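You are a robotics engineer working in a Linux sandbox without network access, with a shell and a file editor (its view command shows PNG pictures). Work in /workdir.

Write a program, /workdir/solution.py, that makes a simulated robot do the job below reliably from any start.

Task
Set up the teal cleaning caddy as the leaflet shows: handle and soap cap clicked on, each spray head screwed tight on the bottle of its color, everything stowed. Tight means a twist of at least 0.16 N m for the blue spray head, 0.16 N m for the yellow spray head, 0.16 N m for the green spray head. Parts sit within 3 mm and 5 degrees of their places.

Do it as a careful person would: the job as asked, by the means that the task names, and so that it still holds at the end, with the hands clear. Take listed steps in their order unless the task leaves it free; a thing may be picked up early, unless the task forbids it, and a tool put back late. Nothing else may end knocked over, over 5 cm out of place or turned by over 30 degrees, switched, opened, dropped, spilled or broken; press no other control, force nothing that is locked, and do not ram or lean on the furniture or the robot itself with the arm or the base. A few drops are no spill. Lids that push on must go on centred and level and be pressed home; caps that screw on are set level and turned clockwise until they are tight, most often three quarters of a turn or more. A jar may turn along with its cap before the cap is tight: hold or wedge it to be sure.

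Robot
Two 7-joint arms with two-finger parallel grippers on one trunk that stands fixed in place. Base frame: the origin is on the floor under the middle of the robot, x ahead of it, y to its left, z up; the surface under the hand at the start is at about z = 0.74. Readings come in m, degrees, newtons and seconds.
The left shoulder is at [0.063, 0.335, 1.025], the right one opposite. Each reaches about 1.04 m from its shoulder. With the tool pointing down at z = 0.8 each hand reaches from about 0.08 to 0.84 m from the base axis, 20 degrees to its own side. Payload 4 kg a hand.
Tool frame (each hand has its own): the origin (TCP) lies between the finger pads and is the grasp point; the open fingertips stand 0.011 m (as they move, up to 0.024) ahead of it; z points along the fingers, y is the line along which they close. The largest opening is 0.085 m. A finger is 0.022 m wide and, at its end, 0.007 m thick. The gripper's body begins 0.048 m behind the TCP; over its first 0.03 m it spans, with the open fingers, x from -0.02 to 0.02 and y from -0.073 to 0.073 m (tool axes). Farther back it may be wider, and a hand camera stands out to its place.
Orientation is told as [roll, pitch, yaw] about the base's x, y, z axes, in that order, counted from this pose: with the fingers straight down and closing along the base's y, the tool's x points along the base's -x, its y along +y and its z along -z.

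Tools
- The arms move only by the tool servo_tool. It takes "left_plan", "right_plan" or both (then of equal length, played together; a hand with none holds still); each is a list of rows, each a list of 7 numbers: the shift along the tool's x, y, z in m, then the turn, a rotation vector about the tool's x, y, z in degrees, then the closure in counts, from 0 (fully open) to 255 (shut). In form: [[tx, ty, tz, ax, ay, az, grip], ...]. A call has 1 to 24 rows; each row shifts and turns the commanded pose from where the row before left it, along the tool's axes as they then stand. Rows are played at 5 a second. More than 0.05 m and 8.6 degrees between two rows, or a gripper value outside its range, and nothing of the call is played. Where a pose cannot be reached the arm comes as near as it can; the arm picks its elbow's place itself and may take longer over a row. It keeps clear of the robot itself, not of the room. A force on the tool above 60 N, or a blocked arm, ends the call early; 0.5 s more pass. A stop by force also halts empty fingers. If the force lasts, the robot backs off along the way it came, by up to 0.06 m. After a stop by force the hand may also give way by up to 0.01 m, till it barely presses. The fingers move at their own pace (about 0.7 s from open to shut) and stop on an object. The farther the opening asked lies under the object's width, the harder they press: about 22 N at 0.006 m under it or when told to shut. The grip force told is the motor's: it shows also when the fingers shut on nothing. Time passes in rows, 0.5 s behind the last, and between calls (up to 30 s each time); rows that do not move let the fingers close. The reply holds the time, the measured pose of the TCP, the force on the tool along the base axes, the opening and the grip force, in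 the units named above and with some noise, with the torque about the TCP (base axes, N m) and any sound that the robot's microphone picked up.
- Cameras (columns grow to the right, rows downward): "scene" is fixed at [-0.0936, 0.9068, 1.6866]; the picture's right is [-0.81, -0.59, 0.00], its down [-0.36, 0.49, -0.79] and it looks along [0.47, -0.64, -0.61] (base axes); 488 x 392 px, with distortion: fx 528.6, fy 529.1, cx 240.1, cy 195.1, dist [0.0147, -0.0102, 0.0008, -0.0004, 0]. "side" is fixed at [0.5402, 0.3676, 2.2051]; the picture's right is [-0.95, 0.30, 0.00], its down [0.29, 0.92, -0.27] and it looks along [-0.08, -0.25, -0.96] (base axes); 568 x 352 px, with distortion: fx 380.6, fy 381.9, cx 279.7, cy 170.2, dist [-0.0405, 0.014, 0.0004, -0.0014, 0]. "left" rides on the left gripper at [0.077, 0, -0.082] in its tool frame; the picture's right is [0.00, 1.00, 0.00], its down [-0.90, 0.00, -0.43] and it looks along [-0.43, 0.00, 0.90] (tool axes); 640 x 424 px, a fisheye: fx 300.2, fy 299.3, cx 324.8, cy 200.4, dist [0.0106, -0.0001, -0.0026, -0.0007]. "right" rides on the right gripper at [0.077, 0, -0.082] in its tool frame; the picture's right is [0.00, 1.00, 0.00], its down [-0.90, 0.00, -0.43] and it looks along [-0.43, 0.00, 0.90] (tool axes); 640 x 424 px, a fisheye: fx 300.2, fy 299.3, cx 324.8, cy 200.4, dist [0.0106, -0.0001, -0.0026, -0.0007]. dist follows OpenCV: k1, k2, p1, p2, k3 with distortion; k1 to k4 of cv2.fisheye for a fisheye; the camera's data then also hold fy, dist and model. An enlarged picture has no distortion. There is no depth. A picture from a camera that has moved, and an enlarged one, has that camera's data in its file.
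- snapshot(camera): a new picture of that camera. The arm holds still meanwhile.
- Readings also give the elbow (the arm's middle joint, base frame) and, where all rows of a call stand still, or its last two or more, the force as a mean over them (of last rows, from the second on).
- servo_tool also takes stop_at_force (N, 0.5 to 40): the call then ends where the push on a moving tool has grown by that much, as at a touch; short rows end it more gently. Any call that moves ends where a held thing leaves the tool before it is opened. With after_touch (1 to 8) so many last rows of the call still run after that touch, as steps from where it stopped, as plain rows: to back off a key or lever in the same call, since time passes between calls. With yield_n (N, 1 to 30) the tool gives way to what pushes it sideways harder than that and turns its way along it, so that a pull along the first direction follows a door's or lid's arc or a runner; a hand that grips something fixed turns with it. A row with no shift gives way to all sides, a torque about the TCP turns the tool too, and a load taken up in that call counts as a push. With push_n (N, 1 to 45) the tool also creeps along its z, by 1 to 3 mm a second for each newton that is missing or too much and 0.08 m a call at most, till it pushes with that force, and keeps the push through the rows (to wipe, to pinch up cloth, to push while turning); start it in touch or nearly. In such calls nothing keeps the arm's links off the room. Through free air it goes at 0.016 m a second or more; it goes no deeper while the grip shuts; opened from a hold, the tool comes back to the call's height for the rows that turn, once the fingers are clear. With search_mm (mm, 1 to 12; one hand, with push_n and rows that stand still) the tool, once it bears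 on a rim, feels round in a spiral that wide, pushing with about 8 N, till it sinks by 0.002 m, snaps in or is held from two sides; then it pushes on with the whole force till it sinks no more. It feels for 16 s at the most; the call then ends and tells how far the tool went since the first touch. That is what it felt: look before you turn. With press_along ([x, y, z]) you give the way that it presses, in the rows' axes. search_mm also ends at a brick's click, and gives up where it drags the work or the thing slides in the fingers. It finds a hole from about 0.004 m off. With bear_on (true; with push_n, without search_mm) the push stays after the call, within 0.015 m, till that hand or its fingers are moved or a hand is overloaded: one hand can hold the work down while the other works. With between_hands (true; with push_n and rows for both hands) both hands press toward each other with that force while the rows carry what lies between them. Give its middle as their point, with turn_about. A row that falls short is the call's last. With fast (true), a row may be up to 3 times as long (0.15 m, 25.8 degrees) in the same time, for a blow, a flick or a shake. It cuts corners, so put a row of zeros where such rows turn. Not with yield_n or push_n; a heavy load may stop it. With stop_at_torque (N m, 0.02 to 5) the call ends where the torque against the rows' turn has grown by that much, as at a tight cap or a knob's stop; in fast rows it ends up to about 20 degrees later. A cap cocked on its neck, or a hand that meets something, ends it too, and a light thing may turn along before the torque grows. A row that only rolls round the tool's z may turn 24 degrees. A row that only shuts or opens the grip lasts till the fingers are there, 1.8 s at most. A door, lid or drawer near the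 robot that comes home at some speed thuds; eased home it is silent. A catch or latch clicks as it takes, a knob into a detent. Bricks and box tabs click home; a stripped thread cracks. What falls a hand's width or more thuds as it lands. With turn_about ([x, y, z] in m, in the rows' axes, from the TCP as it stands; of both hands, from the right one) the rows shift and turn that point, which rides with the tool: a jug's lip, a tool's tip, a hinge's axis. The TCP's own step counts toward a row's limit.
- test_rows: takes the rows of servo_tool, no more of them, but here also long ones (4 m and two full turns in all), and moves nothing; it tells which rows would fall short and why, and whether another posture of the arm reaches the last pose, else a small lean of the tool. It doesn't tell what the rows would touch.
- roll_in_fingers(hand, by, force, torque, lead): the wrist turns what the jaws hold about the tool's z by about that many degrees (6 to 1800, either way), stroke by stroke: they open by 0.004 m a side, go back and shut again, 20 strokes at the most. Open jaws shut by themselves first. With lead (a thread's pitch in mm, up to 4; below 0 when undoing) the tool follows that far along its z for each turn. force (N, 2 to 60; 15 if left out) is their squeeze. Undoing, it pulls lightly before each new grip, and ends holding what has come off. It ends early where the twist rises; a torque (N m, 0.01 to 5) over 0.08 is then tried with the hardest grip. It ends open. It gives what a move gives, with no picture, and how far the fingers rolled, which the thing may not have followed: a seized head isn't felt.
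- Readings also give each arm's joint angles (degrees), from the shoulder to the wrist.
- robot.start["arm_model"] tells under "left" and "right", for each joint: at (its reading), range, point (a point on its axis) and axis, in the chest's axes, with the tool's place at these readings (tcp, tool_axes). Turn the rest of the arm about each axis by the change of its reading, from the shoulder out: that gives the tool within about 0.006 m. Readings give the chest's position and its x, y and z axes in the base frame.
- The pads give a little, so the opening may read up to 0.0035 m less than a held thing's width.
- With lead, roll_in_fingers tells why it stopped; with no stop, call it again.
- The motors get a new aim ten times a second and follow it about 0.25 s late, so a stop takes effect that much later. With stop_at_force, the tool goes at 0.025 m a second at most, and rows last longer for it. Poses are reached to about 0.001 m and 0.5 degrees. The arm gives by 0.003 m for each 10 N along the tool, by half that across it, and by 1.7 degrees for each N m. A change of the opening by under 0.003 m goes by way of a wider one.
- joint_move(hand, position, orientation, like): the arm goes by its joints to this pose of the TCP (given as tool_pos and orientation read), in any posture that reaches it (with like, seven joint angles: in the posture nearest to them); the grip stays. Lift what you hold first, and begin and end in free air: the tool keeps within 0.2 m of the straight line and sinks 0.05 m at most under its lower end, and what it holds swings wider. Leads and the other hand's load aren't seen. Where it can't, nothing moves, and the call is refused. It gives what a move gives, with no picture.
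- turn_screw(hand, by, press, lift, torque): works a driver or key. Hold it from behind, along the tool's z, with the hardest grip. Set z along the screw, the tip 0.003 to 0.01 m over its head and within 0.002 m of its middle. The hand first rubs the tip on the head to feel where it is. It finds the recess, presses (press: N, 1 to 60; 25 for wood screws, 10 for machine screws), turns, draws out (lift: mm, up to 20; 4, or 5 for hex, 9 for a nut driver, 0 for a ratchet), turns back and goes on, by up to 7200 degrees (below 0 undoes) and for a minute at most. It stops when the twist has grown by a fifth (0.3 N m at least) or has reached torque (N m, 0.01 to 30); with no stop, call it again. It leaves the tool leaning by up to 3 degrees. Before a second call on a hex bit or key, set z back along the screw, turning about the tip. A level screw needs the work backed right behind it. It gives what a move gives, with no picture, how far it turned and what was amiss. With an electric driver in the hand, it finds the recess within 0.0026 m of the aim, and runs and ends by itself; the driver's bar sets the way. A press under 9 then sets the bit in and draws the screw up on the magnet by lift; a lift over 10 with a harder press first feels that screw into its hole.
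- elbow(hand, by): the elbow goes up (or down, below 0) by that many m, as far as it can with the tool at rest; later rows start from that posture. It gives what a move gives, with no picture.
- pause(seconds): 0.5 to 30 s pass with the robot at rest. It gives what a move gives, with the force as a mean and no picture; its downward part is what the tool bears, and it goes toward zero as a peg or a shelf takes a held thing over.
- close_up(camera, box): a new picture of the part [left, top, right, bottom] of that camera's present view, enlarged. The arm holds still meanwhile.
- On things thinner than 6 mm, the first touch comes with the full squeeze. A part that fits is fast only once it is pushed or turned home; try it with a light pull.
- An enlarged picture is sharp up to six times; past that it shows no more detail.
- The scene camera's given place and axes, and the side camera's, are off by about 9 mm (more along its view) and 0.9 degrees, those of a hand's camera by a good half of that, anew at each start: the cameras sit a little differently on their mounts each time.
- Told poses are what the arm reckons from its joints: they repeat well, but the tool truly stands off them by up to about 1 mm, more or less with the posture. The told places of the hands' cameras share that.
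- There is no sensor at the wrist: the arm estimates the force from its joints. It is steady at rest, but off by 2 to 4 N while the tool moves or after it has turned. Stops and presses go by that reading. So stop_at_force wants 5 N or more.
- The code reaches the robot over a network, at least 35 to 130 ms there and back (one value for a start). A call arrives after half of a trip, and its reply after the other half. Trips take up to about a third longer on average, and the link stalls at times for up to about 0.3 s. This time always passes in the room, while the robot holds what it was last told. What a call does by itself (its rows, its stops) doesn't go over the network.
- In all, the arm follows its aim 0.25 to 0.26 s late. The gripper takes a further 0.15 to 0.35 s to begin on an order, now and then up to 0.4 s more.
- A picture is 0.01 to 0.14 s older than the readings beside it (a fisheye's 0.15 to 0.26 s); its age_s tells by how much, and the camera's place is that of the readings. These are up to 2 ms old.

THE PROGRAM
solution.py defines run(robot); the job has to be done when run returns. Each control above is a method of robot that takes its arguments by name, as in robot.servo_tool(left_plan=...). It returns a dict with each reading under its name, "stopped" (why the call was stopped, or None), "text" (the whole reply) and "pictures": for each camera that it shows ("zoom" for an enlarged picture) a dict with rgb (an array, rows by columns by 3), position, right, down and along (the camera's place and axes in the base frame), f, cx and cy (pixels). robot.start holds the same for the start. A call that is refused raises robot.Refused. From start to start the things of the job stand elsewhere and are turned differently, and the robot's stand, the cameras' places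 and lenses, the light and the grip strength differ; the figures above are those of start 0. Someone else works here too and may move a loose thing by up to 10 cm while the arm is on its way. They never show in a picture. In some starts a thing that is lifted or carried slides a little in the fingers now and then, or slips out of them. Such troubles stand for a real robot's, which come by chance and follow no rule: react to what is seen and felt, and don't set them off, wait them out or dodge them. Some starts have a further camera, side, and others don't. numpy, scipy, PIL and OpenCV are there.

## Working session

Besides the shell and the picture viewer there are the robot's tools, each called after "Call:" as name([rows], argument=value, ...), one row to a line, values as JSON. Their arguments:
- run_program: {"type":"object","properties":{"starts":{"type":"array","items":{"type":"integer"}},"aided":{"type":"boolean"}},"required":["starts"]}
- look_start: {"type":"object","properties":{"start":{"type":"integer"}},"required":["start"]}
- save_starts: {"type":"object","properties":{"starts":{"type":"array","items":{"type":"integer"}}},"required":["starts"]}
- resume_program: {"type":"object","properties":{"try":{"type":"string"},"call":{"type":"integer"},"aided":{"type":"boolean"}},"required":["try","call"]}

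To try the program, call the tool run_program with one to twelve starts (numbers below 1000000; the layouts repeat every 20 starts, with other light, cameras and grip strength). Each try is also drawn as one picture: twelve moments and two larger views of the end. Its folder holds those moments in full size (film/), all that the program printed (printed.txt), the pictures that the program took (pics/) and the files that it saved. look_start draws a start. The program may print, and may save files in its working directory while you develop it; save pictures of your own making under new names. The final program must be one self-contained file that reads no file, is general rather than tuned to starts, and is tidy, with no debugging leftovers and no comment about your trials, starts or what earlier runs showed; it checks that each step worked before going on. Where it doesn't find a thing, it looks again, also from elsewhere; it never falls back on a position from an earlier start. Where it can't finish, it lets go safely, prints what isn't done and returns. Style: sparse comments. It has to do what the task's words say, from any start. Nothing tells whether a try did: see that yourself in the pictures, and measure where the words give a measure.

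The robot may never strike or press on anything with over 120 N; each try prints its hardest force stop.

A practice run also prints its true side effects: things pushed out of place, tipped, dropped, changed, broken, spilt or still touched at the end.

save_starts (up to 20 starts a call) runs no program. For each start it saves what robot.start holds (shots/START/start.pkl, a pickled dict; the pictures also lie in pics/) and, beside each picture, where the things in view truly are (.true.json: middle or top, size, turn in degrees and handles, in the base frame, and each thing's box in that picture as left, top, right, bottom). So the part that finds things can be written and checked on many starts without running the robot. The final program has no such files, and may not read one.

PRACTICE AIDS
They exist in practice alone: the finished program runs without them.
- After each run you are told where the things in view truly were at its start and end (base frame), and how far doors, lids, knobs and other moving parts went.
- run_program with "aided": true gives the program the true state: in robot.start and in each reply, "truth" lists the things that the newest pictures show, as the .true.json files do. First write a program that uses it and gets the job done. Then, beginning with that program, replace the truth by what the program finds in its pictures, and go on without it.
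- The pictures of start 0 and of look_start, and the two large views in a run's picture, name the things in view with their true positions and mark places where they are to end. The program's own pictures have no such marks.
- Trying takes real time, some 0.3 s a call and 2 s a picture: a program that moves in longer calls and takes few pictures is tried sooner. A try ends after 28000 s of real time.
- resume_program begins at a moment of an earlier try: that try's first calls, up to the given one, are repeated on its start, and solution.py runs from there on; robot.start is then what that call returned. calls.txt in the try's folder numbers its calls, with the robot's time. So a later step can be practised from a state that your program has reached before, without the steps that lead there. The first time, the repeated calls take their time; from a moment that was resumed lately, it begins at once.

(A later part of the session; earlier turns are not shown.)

View /workdir/dev/m_scene.png

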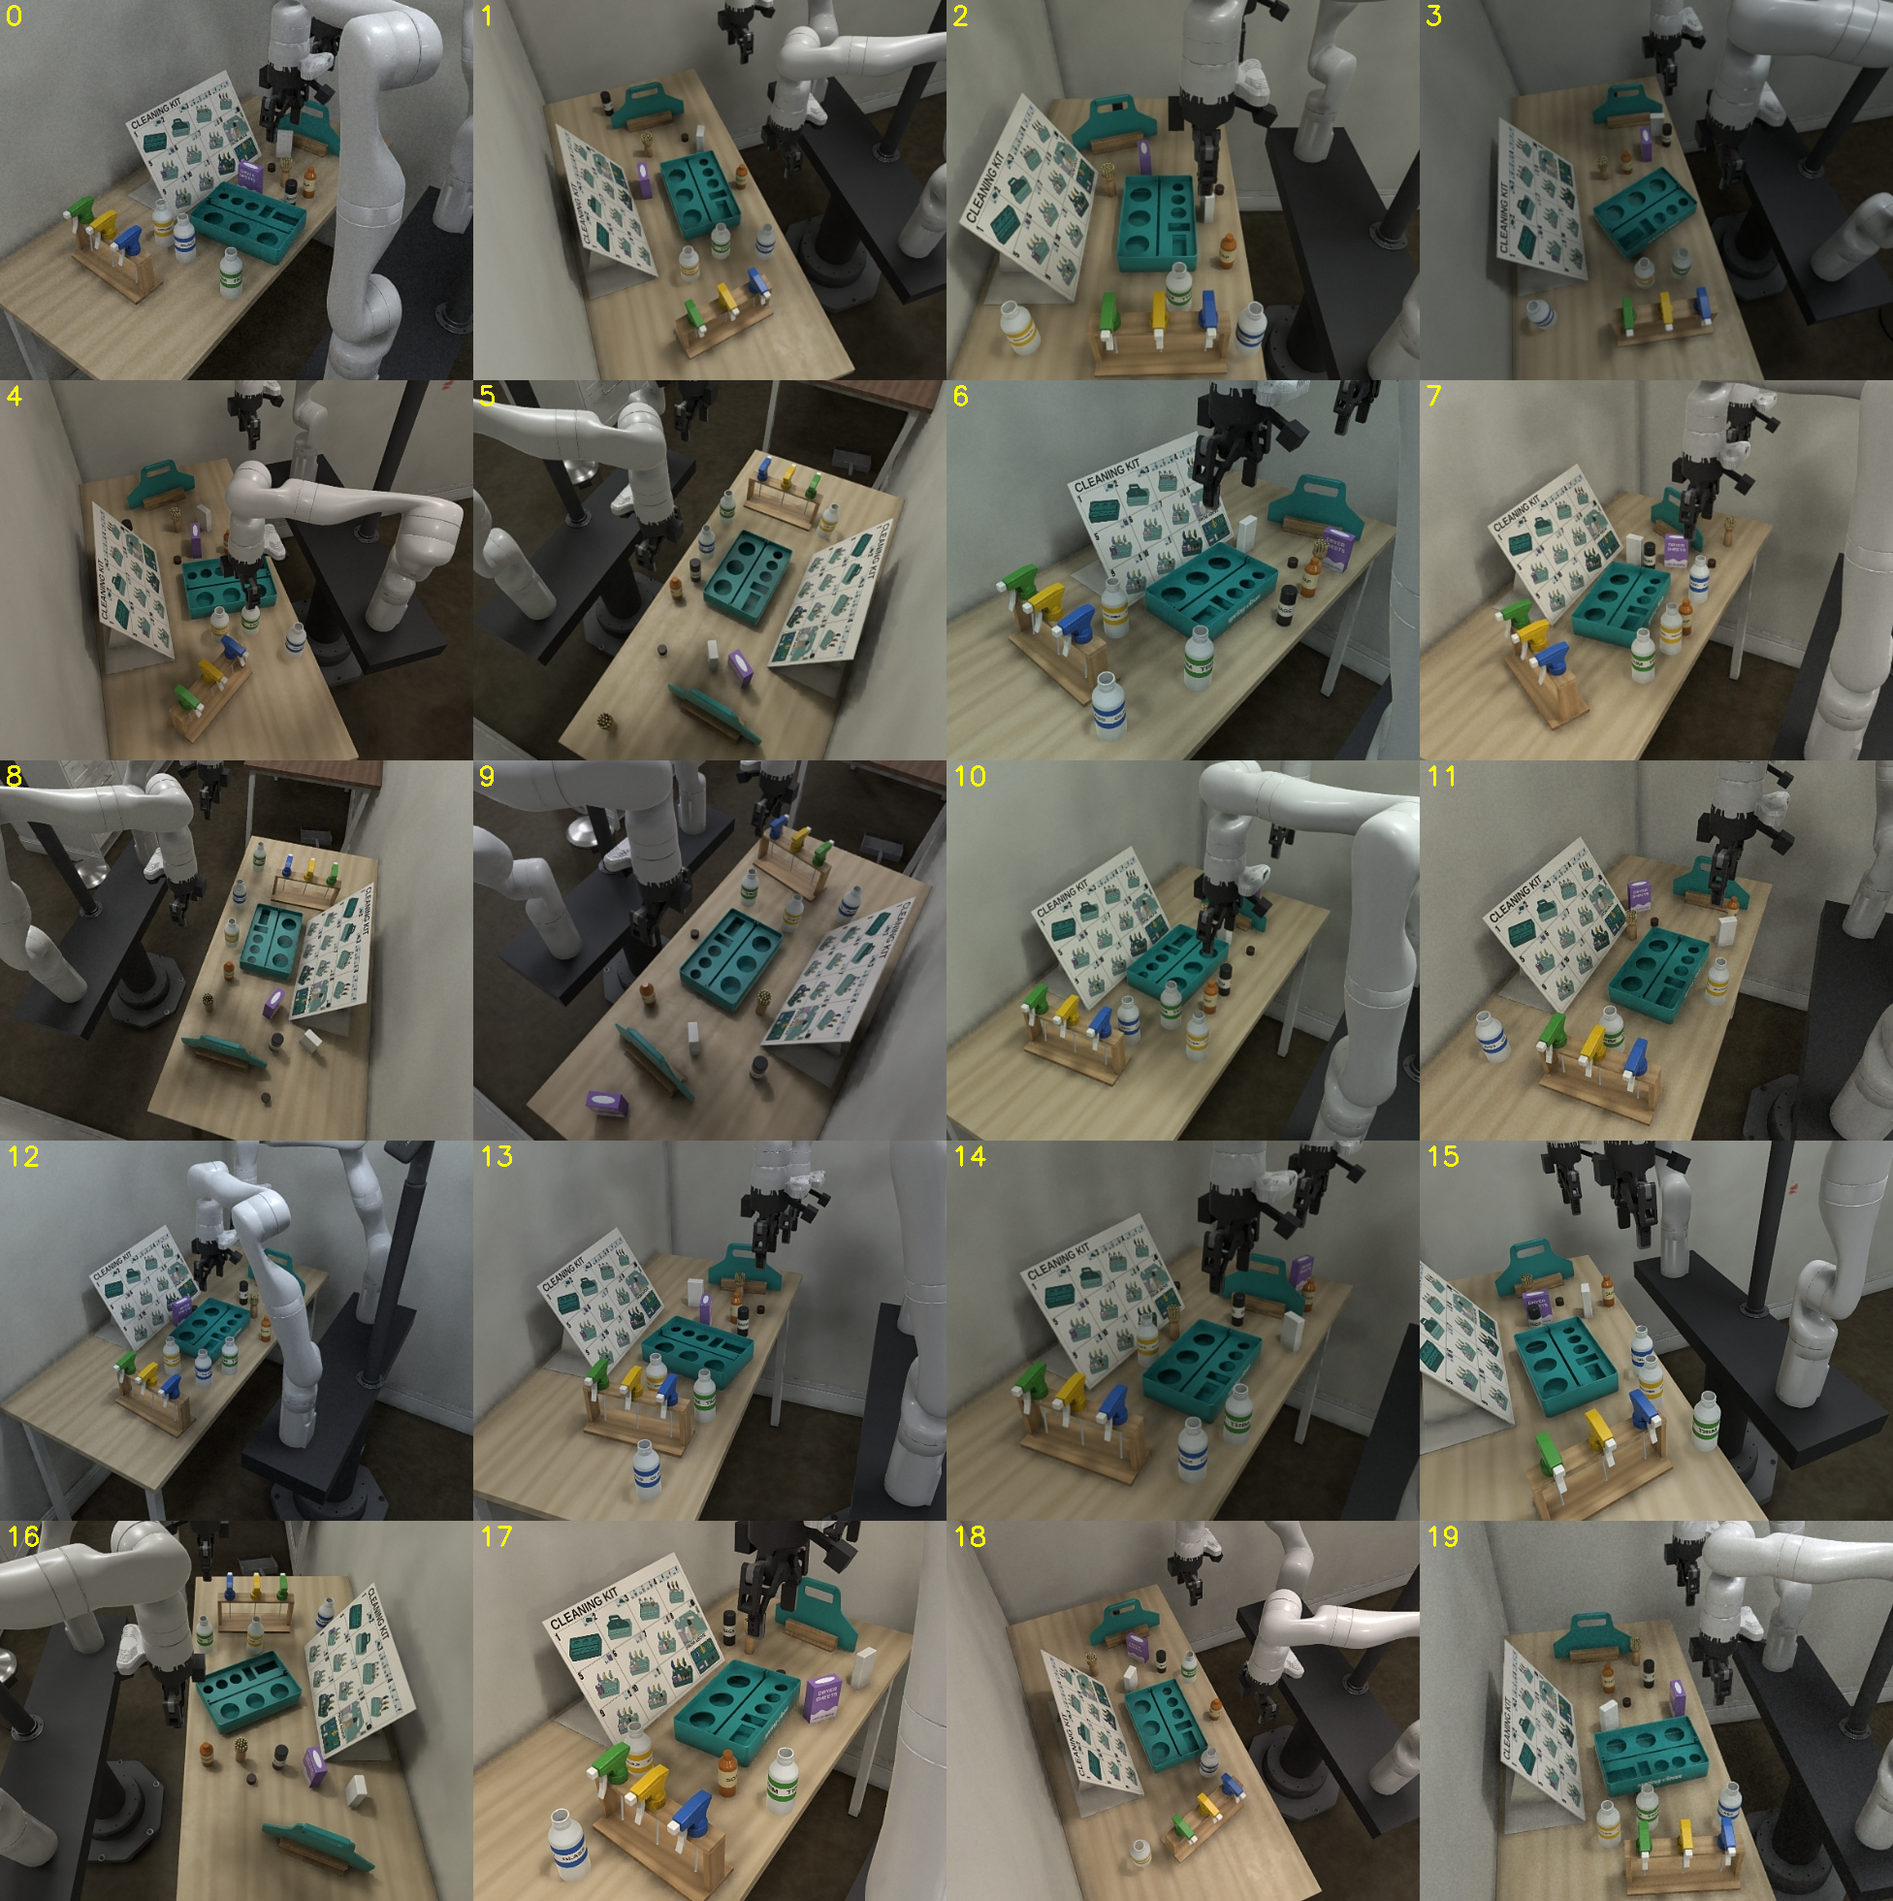

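```bash
cd /workdir; python3 -c "
import json,glob,pickle
seen=set()
for s in range(20):
    for f in glob.glob(f'shots/{s}/pics/*.true.json'):
        for t in json.load(open(f))['things']:
            if t['name'] not in seen:
                seen.add(t['name']); print(s,t)
for s in range(20):
    st=pickle.load(open(f'shots/{s}/start.pkl','rb'))
    print(s,[(k,p['rgb'].shape,p['f'],p['cx'],p['cy']) for k,p in st['pictures'].items() if k in('left','right')], st['left_orientation'], st['right_orientation'])
"
cat > solution.py <<'EOF'
import numpy as np, pickle
def run(robot):
    print([a for a in dir(robot) if not a.startswith('_')])
    r=robot.close_up(camera='right', box=[235,225,470,410])
    print(r['text']); print({k:(v if k!='rgb' else v.shape) for k,v in r['pictures']['zoom'].items()})
    r=robot.joint_move(hand='left', position=[0.35,0.45,1.15], orientation=[0,0,0])
    print(r['text'])
    r=robot.joint_move(hand='right', position=[0.5,-0.03,1.05], orientation=[0,-20,180])
    print(r['text'])
    r=robot.snapshot(camera='right')
    print(r['text'])
    r=robot.close_up(camera='right', box=[160,60,480,300])
    r=robot.close_up(camera='scene', box=[120,60,280,220])
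EOF
```

```text
0 {'name': 'cleaning caddy', 'centre': [0.5, 0.025, 0.77], 'size': [0.27, 0.18, 0.06], 'yaw': 6.0, 'tilt': 0, 'foot_top_z': [0.74, 0.8], 'box': [221, 148, 303, 219]}
0 {'name': 'blue spray bottle', 'centre': [0.57, 0.207, 0.808], 'size': [0.052, 0.052, 0.136], 'yaw': 3.0, 'tilt': 0, 'foot_top_z': [0.74, 0.876], 'box': [251, 225, 266, 242]}
0 {'name': 'yellow spray bottle', 'centre': [0.652, 0.196, 0.808], 'size': [0.052, 0.052, 0.136], 'yaw': 115.0, 'tilt': 0, 'foot_top_z': [0.74, 0.876], 'box': [228, 229, 245, 246]}
0 {'name': 'green spray bottle', 'centre': [0.405, 0.234, 0.808], 'size': [0.052, 0.052, 0.136], 'yaw': 29.0, 'tilt': 0, 'foot_top_z': [0.74, 0.876], 'box': [296, 219, 311, 235]}
0 {'name': 'dryer sheet box', 'centre': [0.587, -0.112, 0.79], 'size': [0.07, 0.03, 0.1], 'yaw': 0.0, 'tilt': 0, 'foot_top_z': [0.74, 0.84], 'box': [219, 146, 242, 166]}
0 {'name': 'eraser pad', 'centre': [0.609, -0.339, 0.787], 'size': [0.024, 0.05, 0.095], 'yaw': 116.0, 'tilt': 0, 'foot_top_z': [0.74, 0.835], 'box': [202, 96, 219, 117]}
0 {'name': 'soap bottle', 'centre': [0.439, -0.203, 0.791], 'size': [0.036, 0.036, 0.102], 'yaw': -124.0, 'tilt': 0, 'foot_top_z': [0.74, 0.842], 'box': [255, 117, 265, 133]}
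0 {'name': 'trash bag roll', 'centre': [0.454, -0.12, 0.787], 'size': [0.034, 0.034, 0.095], 'yaw': -40.0, 'tilt': 0, 'foot_top_z': [0.74, 0.835], 'box': [258, 137, 267, 152]}
0 {'name': 'scrub brush', 'centre': [0.522, -0.204, 0.789], 'size': [0.035, 0.035, 0.098], 'yaw': -97.0, 'tilt': 0, 'foot_top_z': [0.74, 0.838], 'box': [235, 122, 245, 138]}
0 {'name': 'caddy handle', 'centre': [0.577, -0.444, 0.826], 'size': [0.262, 0.014, 0.161], 'yaw': -2.0, 'tilt': 1, 'foot_top_z': [0.746, 0.907], 'box': [179, 63, 242, 96]}
0 {'name': 'blue spray head', 'centre': [0.599, 0.365, 0.84], 'size': [0.08, 0.034, 0.161], 'yaw': -94.0, 'tilt': 0, 'foot_top_z': [0.76, 0.921], 'box': [257, 266, 267, 291]}
0 {'name': 'yellow spray head', 'centre': [0.683, 0.359, 0.84], 'size': [0.08, 0.034, 0.161], 'yaw': -94.0, 'tilt': 0, 'foot_top_z': [0.76, 0.921], 'box': [231, 272, 243, 298]}
0 {'name': 'green spray head', 'centre': [0.768, 0.354, 0.84], 'size': [0.08, 0.034, 0.161], 'yaw': -94.0, 'tilt': 0, 'foot_top_z': [0.76, 0.921], 'box': [206, 279, 219, 305]}
0 {'name': 'soap cap', 'centre': [0.599, -0.25, 0.75], 'size': [0.026, 0.026, 0.02], 'yaw': 100.0, 'tilt': 0, 'foot_top_z': [0.74, 0.76], 'box': [216, 125, 224, 133]}
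1 {'name': 'drying stand', 'centre': [0.661, 0.357, 0.8], 'size': [0.09, 0.25, 0.12], 'yaw': -82.0, 'tilt': 0, 'foot_top_z': [0.74, 0.86], 'box': [104, 75, 148, 152]}
3 {'name': 'slotted holder', 'centre': [0.512, -0.366, 0.758], 'size': [0.064, 0.16, 0.036], 'yaw': -94.0, 'tilt': 0, 'foot_top_z': [0.74, 0.776]}
4 {'name': 'leaflet', 'centre': [0.776, 0.08, 0.873], 'size': [0.42, 0.193, 0.265], 'yaw': -93.0, 'tilt': 0, 'foot_top_z': [0.74, 1.005], 'box': [111, 87, 278, 265]}
0 [('right', (424, 640, 3), 300.2, 324.8, 200.4), ('left', (424, 640, 3), 300.2, 324.8, 200.4)] [0.0, 0.0, 0.0] [0.0, 0.0, 0.0]
1 [('right', (424, 640, 3), 300.2, 324.8, 200.4), ('left', (424, 640, 3), 300.2, 324.8, 200.4)] [0.0, -0.1, 0.0] [0.0, -0.1, 0.1]
2 [('right', (424, 640, 3), 300.2, 324.8, 200.4), ('left', (424, 640, 3), 300.2, 324.8, 200.4)] [0.0, 0.0, 0.0] [0.0, 0.0, 0.0]
3 [('right', (424, 640, 3), 300.2, 324.8, 200.4), ('left', (424, 640, 3), 300.2, 324.8, 200.4)] [0.0, 0.0, 0.0] [-0.1, -0.1, 0.1]
4 [('right', (424, 640, 3), 300.2, 324.8, 200.4), ('left', (424, 640, 3), 300.2, 324.8, 200.4)] [0.0, 0.0, 0.0] [0.0, 0.0, 0.0]
5 [('right', (424, 640, 3), 300.2, 324.8, 200.4), ('left', (424, 640, 3), 300.2, 324.8, 200.4)] [0.0, 0.0, 0.2] [0.0, 0.0, 0.0]
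6 [('right', (424, 640, 3), 300.2, 324.8, 200.4), ('left', (424, 640, 3), 300.2, 324.8, 200.4)] [0.0, -0.1, 0.1] [0.0, -0.2, 0.0]
7 [('right', (424, 640, 3), 300.2, 324.8, 200.4), ('left', (424, 640, 3), 300.2, 324.8, 200.4)] [0.0, 0.1, 0.0] [0.0, 0.0, 0.0]
8 [('right', (424, 640, 3), 300.2, 324.8, 200.4), ('left', (424, 640, 3), 300.2, 324.8, 200.4)] [0.0, 0.0, 0.0] [0.0, -0.1, 0.0]
9 [('right', (424, 640, 3), 300.2, 324.8, 200.4), ('left', (424, 640, 3), 300.2, 324.8, 200.4)] [-0.1, -0.1, 0.0] [0.1, 0.1, 0.2]
10 [('right', (424, 640, 3), 300.2, 324.8, 200.4), ('left', (424, 640, 3), 300.2, 324.8, 200.4)] [0.0, 0.1, 0.0] [0.1, -0.1, 0.0]
11 [('right', (424, 640, 3), 300.2, 324.8, 200.4), ('left', (424, 640, 3), 300.2, 324.8, 200.4)] [0.0, 0.0, -0.1] [-0.1, 0.1, 0.1]
12 [('right', (424, 640, 3), 300.2, 324.8, 200.4), ('left', (424, 640, 3), 300.2, 324.8, 200.4)] [0.0, 0.0, 0.0] [0.1, 0.0, -0.1]
13 [('right', (424, 640, 3), 300.2, 324.8, 200.4), ('left', (424, 640, 3), 300.2, 324.8, 200.4)] [-0.1, 0.0, -0.1] [0.0, 0.0, 0.0]
14 [('right', (424, 640, 3), 300.2, 324.8, 200.4), ('left', (424, 640, 3), 300.2, 324.8, 200.4)] [0.0, 0.0, 0.0] [0.0, 0.0, 0.0]
15 [('right', (424, 640, 3), 300.2, 324.8, 200.4), ('left', (424, 640, 3), 300.2, 324.8, 200.4)] [0.0, 0.0, -0.1] [0.0, 0.1, 0.0]
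16 [('right', (424, 640, 3), 300.2, 324.8, 200.4), ('left', (424, 640, 3), 300.2, 324.8, 200.4)] [0.1, -0.1, 0.0] [0.0, 0.0, 0.1]
17 [('right', (424, 640, 3), 300.2, 324.8, 200.4), ('left', (424, 640, 3), 300.2, 324.8, 200.4)] [0.0, 0.0, 0.0] [-0.1, 0.0, -0.1]
18 [('right', (424, 640, 3), 300.2, 324.8, 200.4), ('left', (424, 640, 3), 300.2, 324.8, 200.4)] [0.0, 0.0, 0.0] [0.1, -0.2, -0.1]
19 [('right', (424, 640, 3), 300.2, 324.8, 200.4), ('left', (424, 640, 3), 300.2, 324.8, 200.4)] [0.0, 0.0, 0.0] [0.0, 0.0, 0.0]
```

Call:
run_program(starts=[0], aided=true)

```text
start 0: the program ran to its end; ended at 15 s after 6 calls; force stops 0; side effects: none; picture: runs/002_start0/film.png
truly, at the start (base frame, m): cleaning caddy middle [0.5, 0.025, 0.77], turned 6.0 degrees; blue spray bottle middle [0.57, 0.207, 0.808], turned 3.0 degrees; yellow spray bottle middle [0.652, 0.196, 0.808], turned 115.0 degrees; green spray bottle middle [0.405, 0.234, 0.808], turned 29.0 degrees; dryer sheet box middle [0.587, -0.112, 0.79], turned 0.0 degrees; eraser pad middle [0.609, -0.339, 0.787], turned 116.0 degrees; soap bottle middle [0.439, -0.203, 0.791], turned -124.0 degrees; trash bag roll middle [0.454, -0.12, 0.787], turned -40.0 degrees; scrub brush middle [0.522, -0.204, 0.789], turned -97.0 degrees; caddy handle middle [0.577, -0.444, 0.826], turned -2.0 degrees; blue spray head middle [0.599, 0.365, 0.84], turned -94.0 degrees; yellow spray head middle [0.683, 0.359, 0.84], turned -94.0 degrees; green spray head middle [0.768, 0.354, 0.84], turned -94.0 degrees; soap cap middle [0.599, -0.25, 0.75], turned 100.0 degrees
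truly, at the end (base frame, m): cleaning caddy middle [0.5, 0.025, 0.77], turned 6.0 degrees; blue spray bottle middle [0.57, 0.207, 0.808], turned 3.0 degrees; yellow spray bottle middle [0.652, 0.196, 0.808], turned 115.0 degrees; green spray bottle middle [0.405, 0.234, 0.808], turned 29.0 degrees; dryer sheet box middle [0.587, -0.112, 0.79], turned 0.0 degrees; eraser pad middle [0.609, -0.339, 0.787], turned 116.0 degrees; soap bottle middle [0.439, -0.203, 0.791], turned -124.0 degrees; trash bag roll middle [0.454, -0.12, 0.787], turned -40.0 degrees; scrub brush middle [0.522, -0.204, 0.789], turned -97.0 degrees; caddy handle middle [0.577, -0.444, 0.826], turned -2.0 degrees; blue spray head middle [0.599, 0.365, 0.84], turned -94.0 degrees; yellow spray head middle [0.683, 0.359, 0.84], turned -94.0 degrees; green spray head middle [0.768, 0.354, 0.84], turned -94.0 degrees; soap cap middle [0.599, -0.25, 0.75], turned 100.0 degrees; leaflet middle [0.771, -0.091, 0.873], turned -92.0 degrees
['Refused', 'start']
2.11 times; it has an f, cx and cy of its own
{'position': array([ 0.3488, -0.1714,  1.2311]), 'right': array([-4.0e-04,  1.0e+00, -1.6e-03]), 'down': array([0.9024, 0.0011, 0.4309]), 'along': array([ 0.4309, -0.0012, -0.9024]), 'f': 632.2, 'cx': 234.6, 'cy': 0.2, 'age_s': 0.231, 'rgb': (640, 640, 3)}
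time_s: 4.0
left_tool_pos: [0.3503, 0.4496, 1.15]
left_orientation: [0.0, 0.2, 0.0]
left_contact_force: [-1.4, 0.3, 1.1]
left_ft_torque: [-0.16, -0.2, -0.05]
left_grip_width: 0.0853
left_grasp_force: 0.1
left_joint angles: [91.3, -35.4, 64.0, 88.8, 32.7, 105.9, 157.7]
left_elbow: [0.074, 0.569, 1.3711]
right_tool_pos: [0.4267, -0.172, 1.15]
right_orientation: [0.0, 0.0, 0.0]
right_contact_force: [-0.1, 0.5, 0.3]
right_ft_torque: [-0.05, -0.06, -0.07]
right_grip_width: 0.0853
right_grasp_force: 0.0
right_joint angles: [-0.9, 14.3, -33.2, 73.2, 7.8, 94.6, 149.2]
right_elbow: [0.1609, -0.3378, 1.4331]
chest position: [0.0002, -0.0001, 1.0248]
chest axes: [[1.0, 0.0, 0.0], [0.0, 1.0, 0.0], [0.0, 0.0, 1.0]]
time_s: 14.3
left_tool_pos: [0.3502, 0.4495, 1.1502]
left_orientation: [0.1, 0.1, 0.0]
left_contact_force: [0.2, 0.0, 0.2]
left_ft_torque: [-0.15, 0.0, -0.16]
left_grip_width: 0.0853
left_grasp_force: 0.0
left_joint angles: [91.2, -35.4, 64.0, 88.8, 32.8, 105.9, 157.7]
left_elbow: [0.074, 0.569, 1.3711]
right_tool_pos: [0.5, -0.0294, 1.0501]
right_orientation: [0.0, -19.7, -179.9]
right_contact_force: [3.4, -4.8, -0.5]
right_ft_torque: [-0.16, 0.36, -0.15]
right_grip_width: 0.0853
right_grasp_force: 0.1
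right_joint angles: [25.2, 47.9, -12.0, 36.6, -2.3, 112.4, -35.1]
right_elbow: [0.344, -0.2019, 1.3081]
chest position: [0.0002, -0.0001, 1.0248]
chest axes: [[1.0, 0.0, 0.0], [0.0, 1.0, 0.0], [0.0, 0.0, 1.0]]
taken
```

```bash
cd /workdir; ls -R runs/002_start0; cat runs/002_start0/calls.txt; cat runs/002_start0/pics/*zoom*.json
```

```text
runs/002_start0:
calls.txt
film
film.png
pics
printed.txt
solution.py

runs/002_start0/film:
00_0s.png
01_0s.png
02_0s.png
03_14s.png
04_14s.png
05_14s.png
06_14s.png
07_14s.png
08_14s.png
09_15s.png
10_15s.png
11_15s.png

runs/002_start0/pics:
000_left.json
000_left.png
000_right.json
000_right.png
000_scene.json
000_scene.png
000_side.json
000_side.png
001_zoom.json
001_zoom.png
005_right.json
005_right.png
006_zoom.json
006_zoom.png
007_zoom.json
007_zoom.png
1 0.1 s close_up
2 4.0 s joint_move
3 14.3 s joint_move
4 14.4 s snapshot
5 14.4 s close_up
6 14.6 s close_up
{"position": [0.3488, -0.1714, 1.2311], "right": [-0.0004, 1.0, -0.0016], "down": [0.9024, 0.0011, 0.4309], "along": [0.4309, -0.0012, -0.9024], "f": 632.2, "cx": 234.6, "cy": 0.2, "age_s": 0.231}{"position": [0.5992, -0.0286, 1.1005], "right": [0.0019, -1.0, 0.0016], "down": [-0.7053, -0.0001, 0.7089], "along": [-0.7089, -0.0026, -0.7053], "f": 499.3, "cx": 331.8, "cy": 365.4, "age_s": 0.214}{"position": [-0.0936, 0.9068, 1.6866], "right": [-0.8068, -0.5909, 0.0], "down": [-0.3587, 0.4898, -0.7946], "along": [0.4695, -0.6411, -0.6071], "f": 1296.1, "cx": 342.1, "cy": 330.7, "age_s": 0.112}
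```

View /workdir/runs/002_start0/film.png

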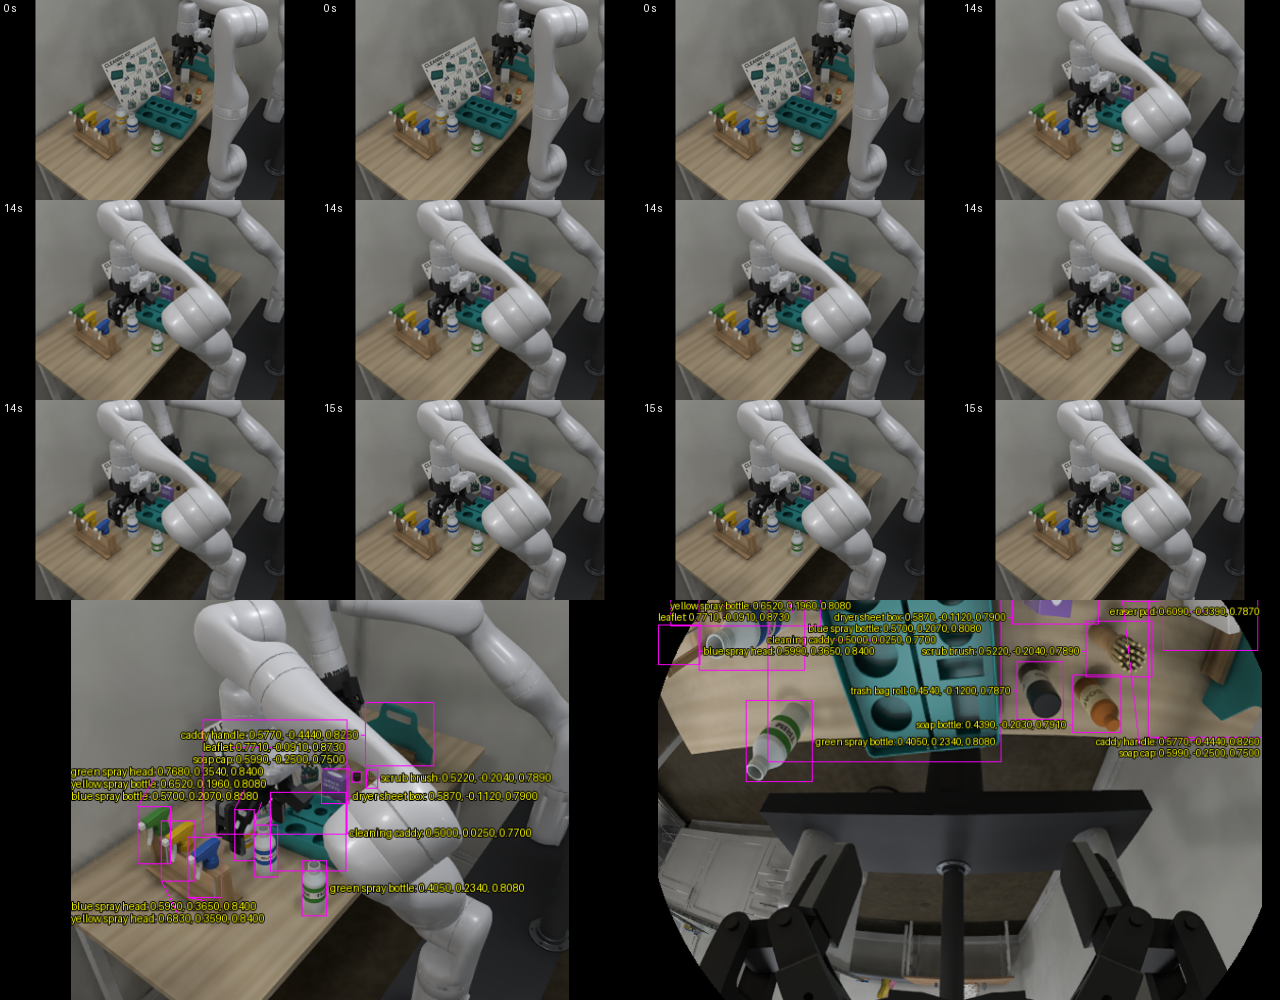

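```bash
cd /workdir; python3 -c "
import cv2
i=cv2.imread('runs/002_start0/pics/001_zoom.png'); cv2.imwrite('dev/t.png',cv2.resize(i[::-1,::-1],None,fx=1.6,fy=1.6,interpolation=cv2.INTER_CUBIC))"
```

```text
(no output)
```

View /workdir/dev/t.png

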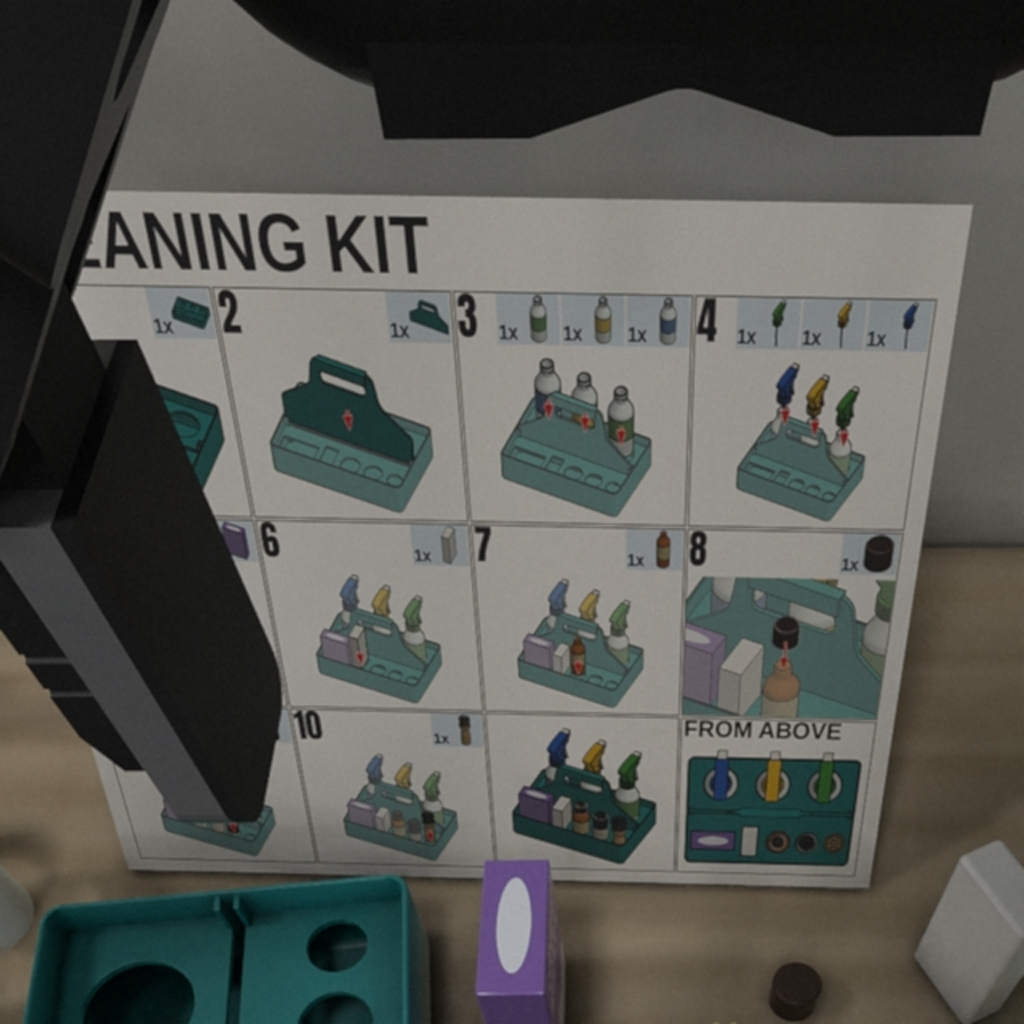

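```bash
cd /workdir; cat > dev/lib0.py <<'EOF'
import numpy as np, pickle, cv2, time
from scipy.spatial.transform import Rotation as Rot
R0=np.diag([-1.,1,-1])
CAM_P=np.array([0.077,0,-0.082]); CAM_A=np.array([-0.4308,0,0.9024])
def ori2R(o): return Rot.from_euler('xyz',o,degrees=True).as_matrix()@R0
def R2ori(R): return Rot.from_matrix(R@R0.T).as_euler('xyz',degrees=True)
def proj(pic,P):
    P=np.atleast_2d(P)-pic['position']
    x,y,z=P@pic['right'],P@pic['down'],P@pic['along']
    m=pic.get('model')
    if m=='fisheye':
        r=np.hypot(x,y)+1e-12; t=np.arctan2(r,z); k=pic['dist']
        td=t*(1+k[0]*t**2+k[1]*t**4+k[2]*t**6+k[3]*t**8)
        a,b=td*x/r,td*y/r
    else:
        a,b=x/z,y/z
        if m=='radial':
            k1,k2,p1,p2,k3=pic['dist']; r2=a*a+b*b; s=1+k1*r2+k2*r2**2+k3*r2**3
            a,b=a*s+2*p1*a*b+p2*(r2+2*a*a), b*s+p1*(r2+2*b*b)+2*p2*a*b
    return np.stack([pic['f']*a+pic['cx'],pic.get('fy',pic['f'])*b+pic['cy']],1)
def things(r):
    t=r['truth']
    if isinstance(t,dict): t=t.get('things',t)
    return {x['name']:x for x in t}
def look(robot,hand,target,dist,tilt,yaw,half,zoom=True):
    """camera looks at target from dist; tilt: degrees from straight down; half: half-size in m"""
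    R=ori2R([0,-(tilt-25.5),0]); R=Rot.from_euler('z',yaw,degrees=True).as_matrix()@R
    a=R@CAM_A; p=np.array(target)-a*dist-R@CAM_P
    r=robot.joint_move(hand=hand,position=p.tolist(),orientation=R2ori(R).tolist())
    h=300*np.arctan(half/dist)
    return robot.close_up(camera=hand,box=[int(325-h),int(max(0,200-h)),int(325+h),int(200+h)])
EOF
cat > dev/e1.py <<'EOF'
def run(robot):
    T=things(robot.start)
    c=np.array(T['cleaning caddy']['centre'])
    robot.joint_move(hand='left', position=[0.3,0.5,1.2], orientation=[0,0,0])
    r=robot.joint_move(hand='right', position=[0.42,-0.08,1.15], orientation=[0,-15,0])
    r=robot.snapshot(camera='right'); T.update(things(r))
    print(T.get('leaflet'))
    L=np.array(T['leaflet']['centre']) if 'leaflet' in T else c+[0.27,-0.08,0.1]
    look(robot,'right',L,0.45,45,0,0.23)
EOF
cat dev/lib0.py dev/e1.py > solution.py
```

```text
(no output)
```

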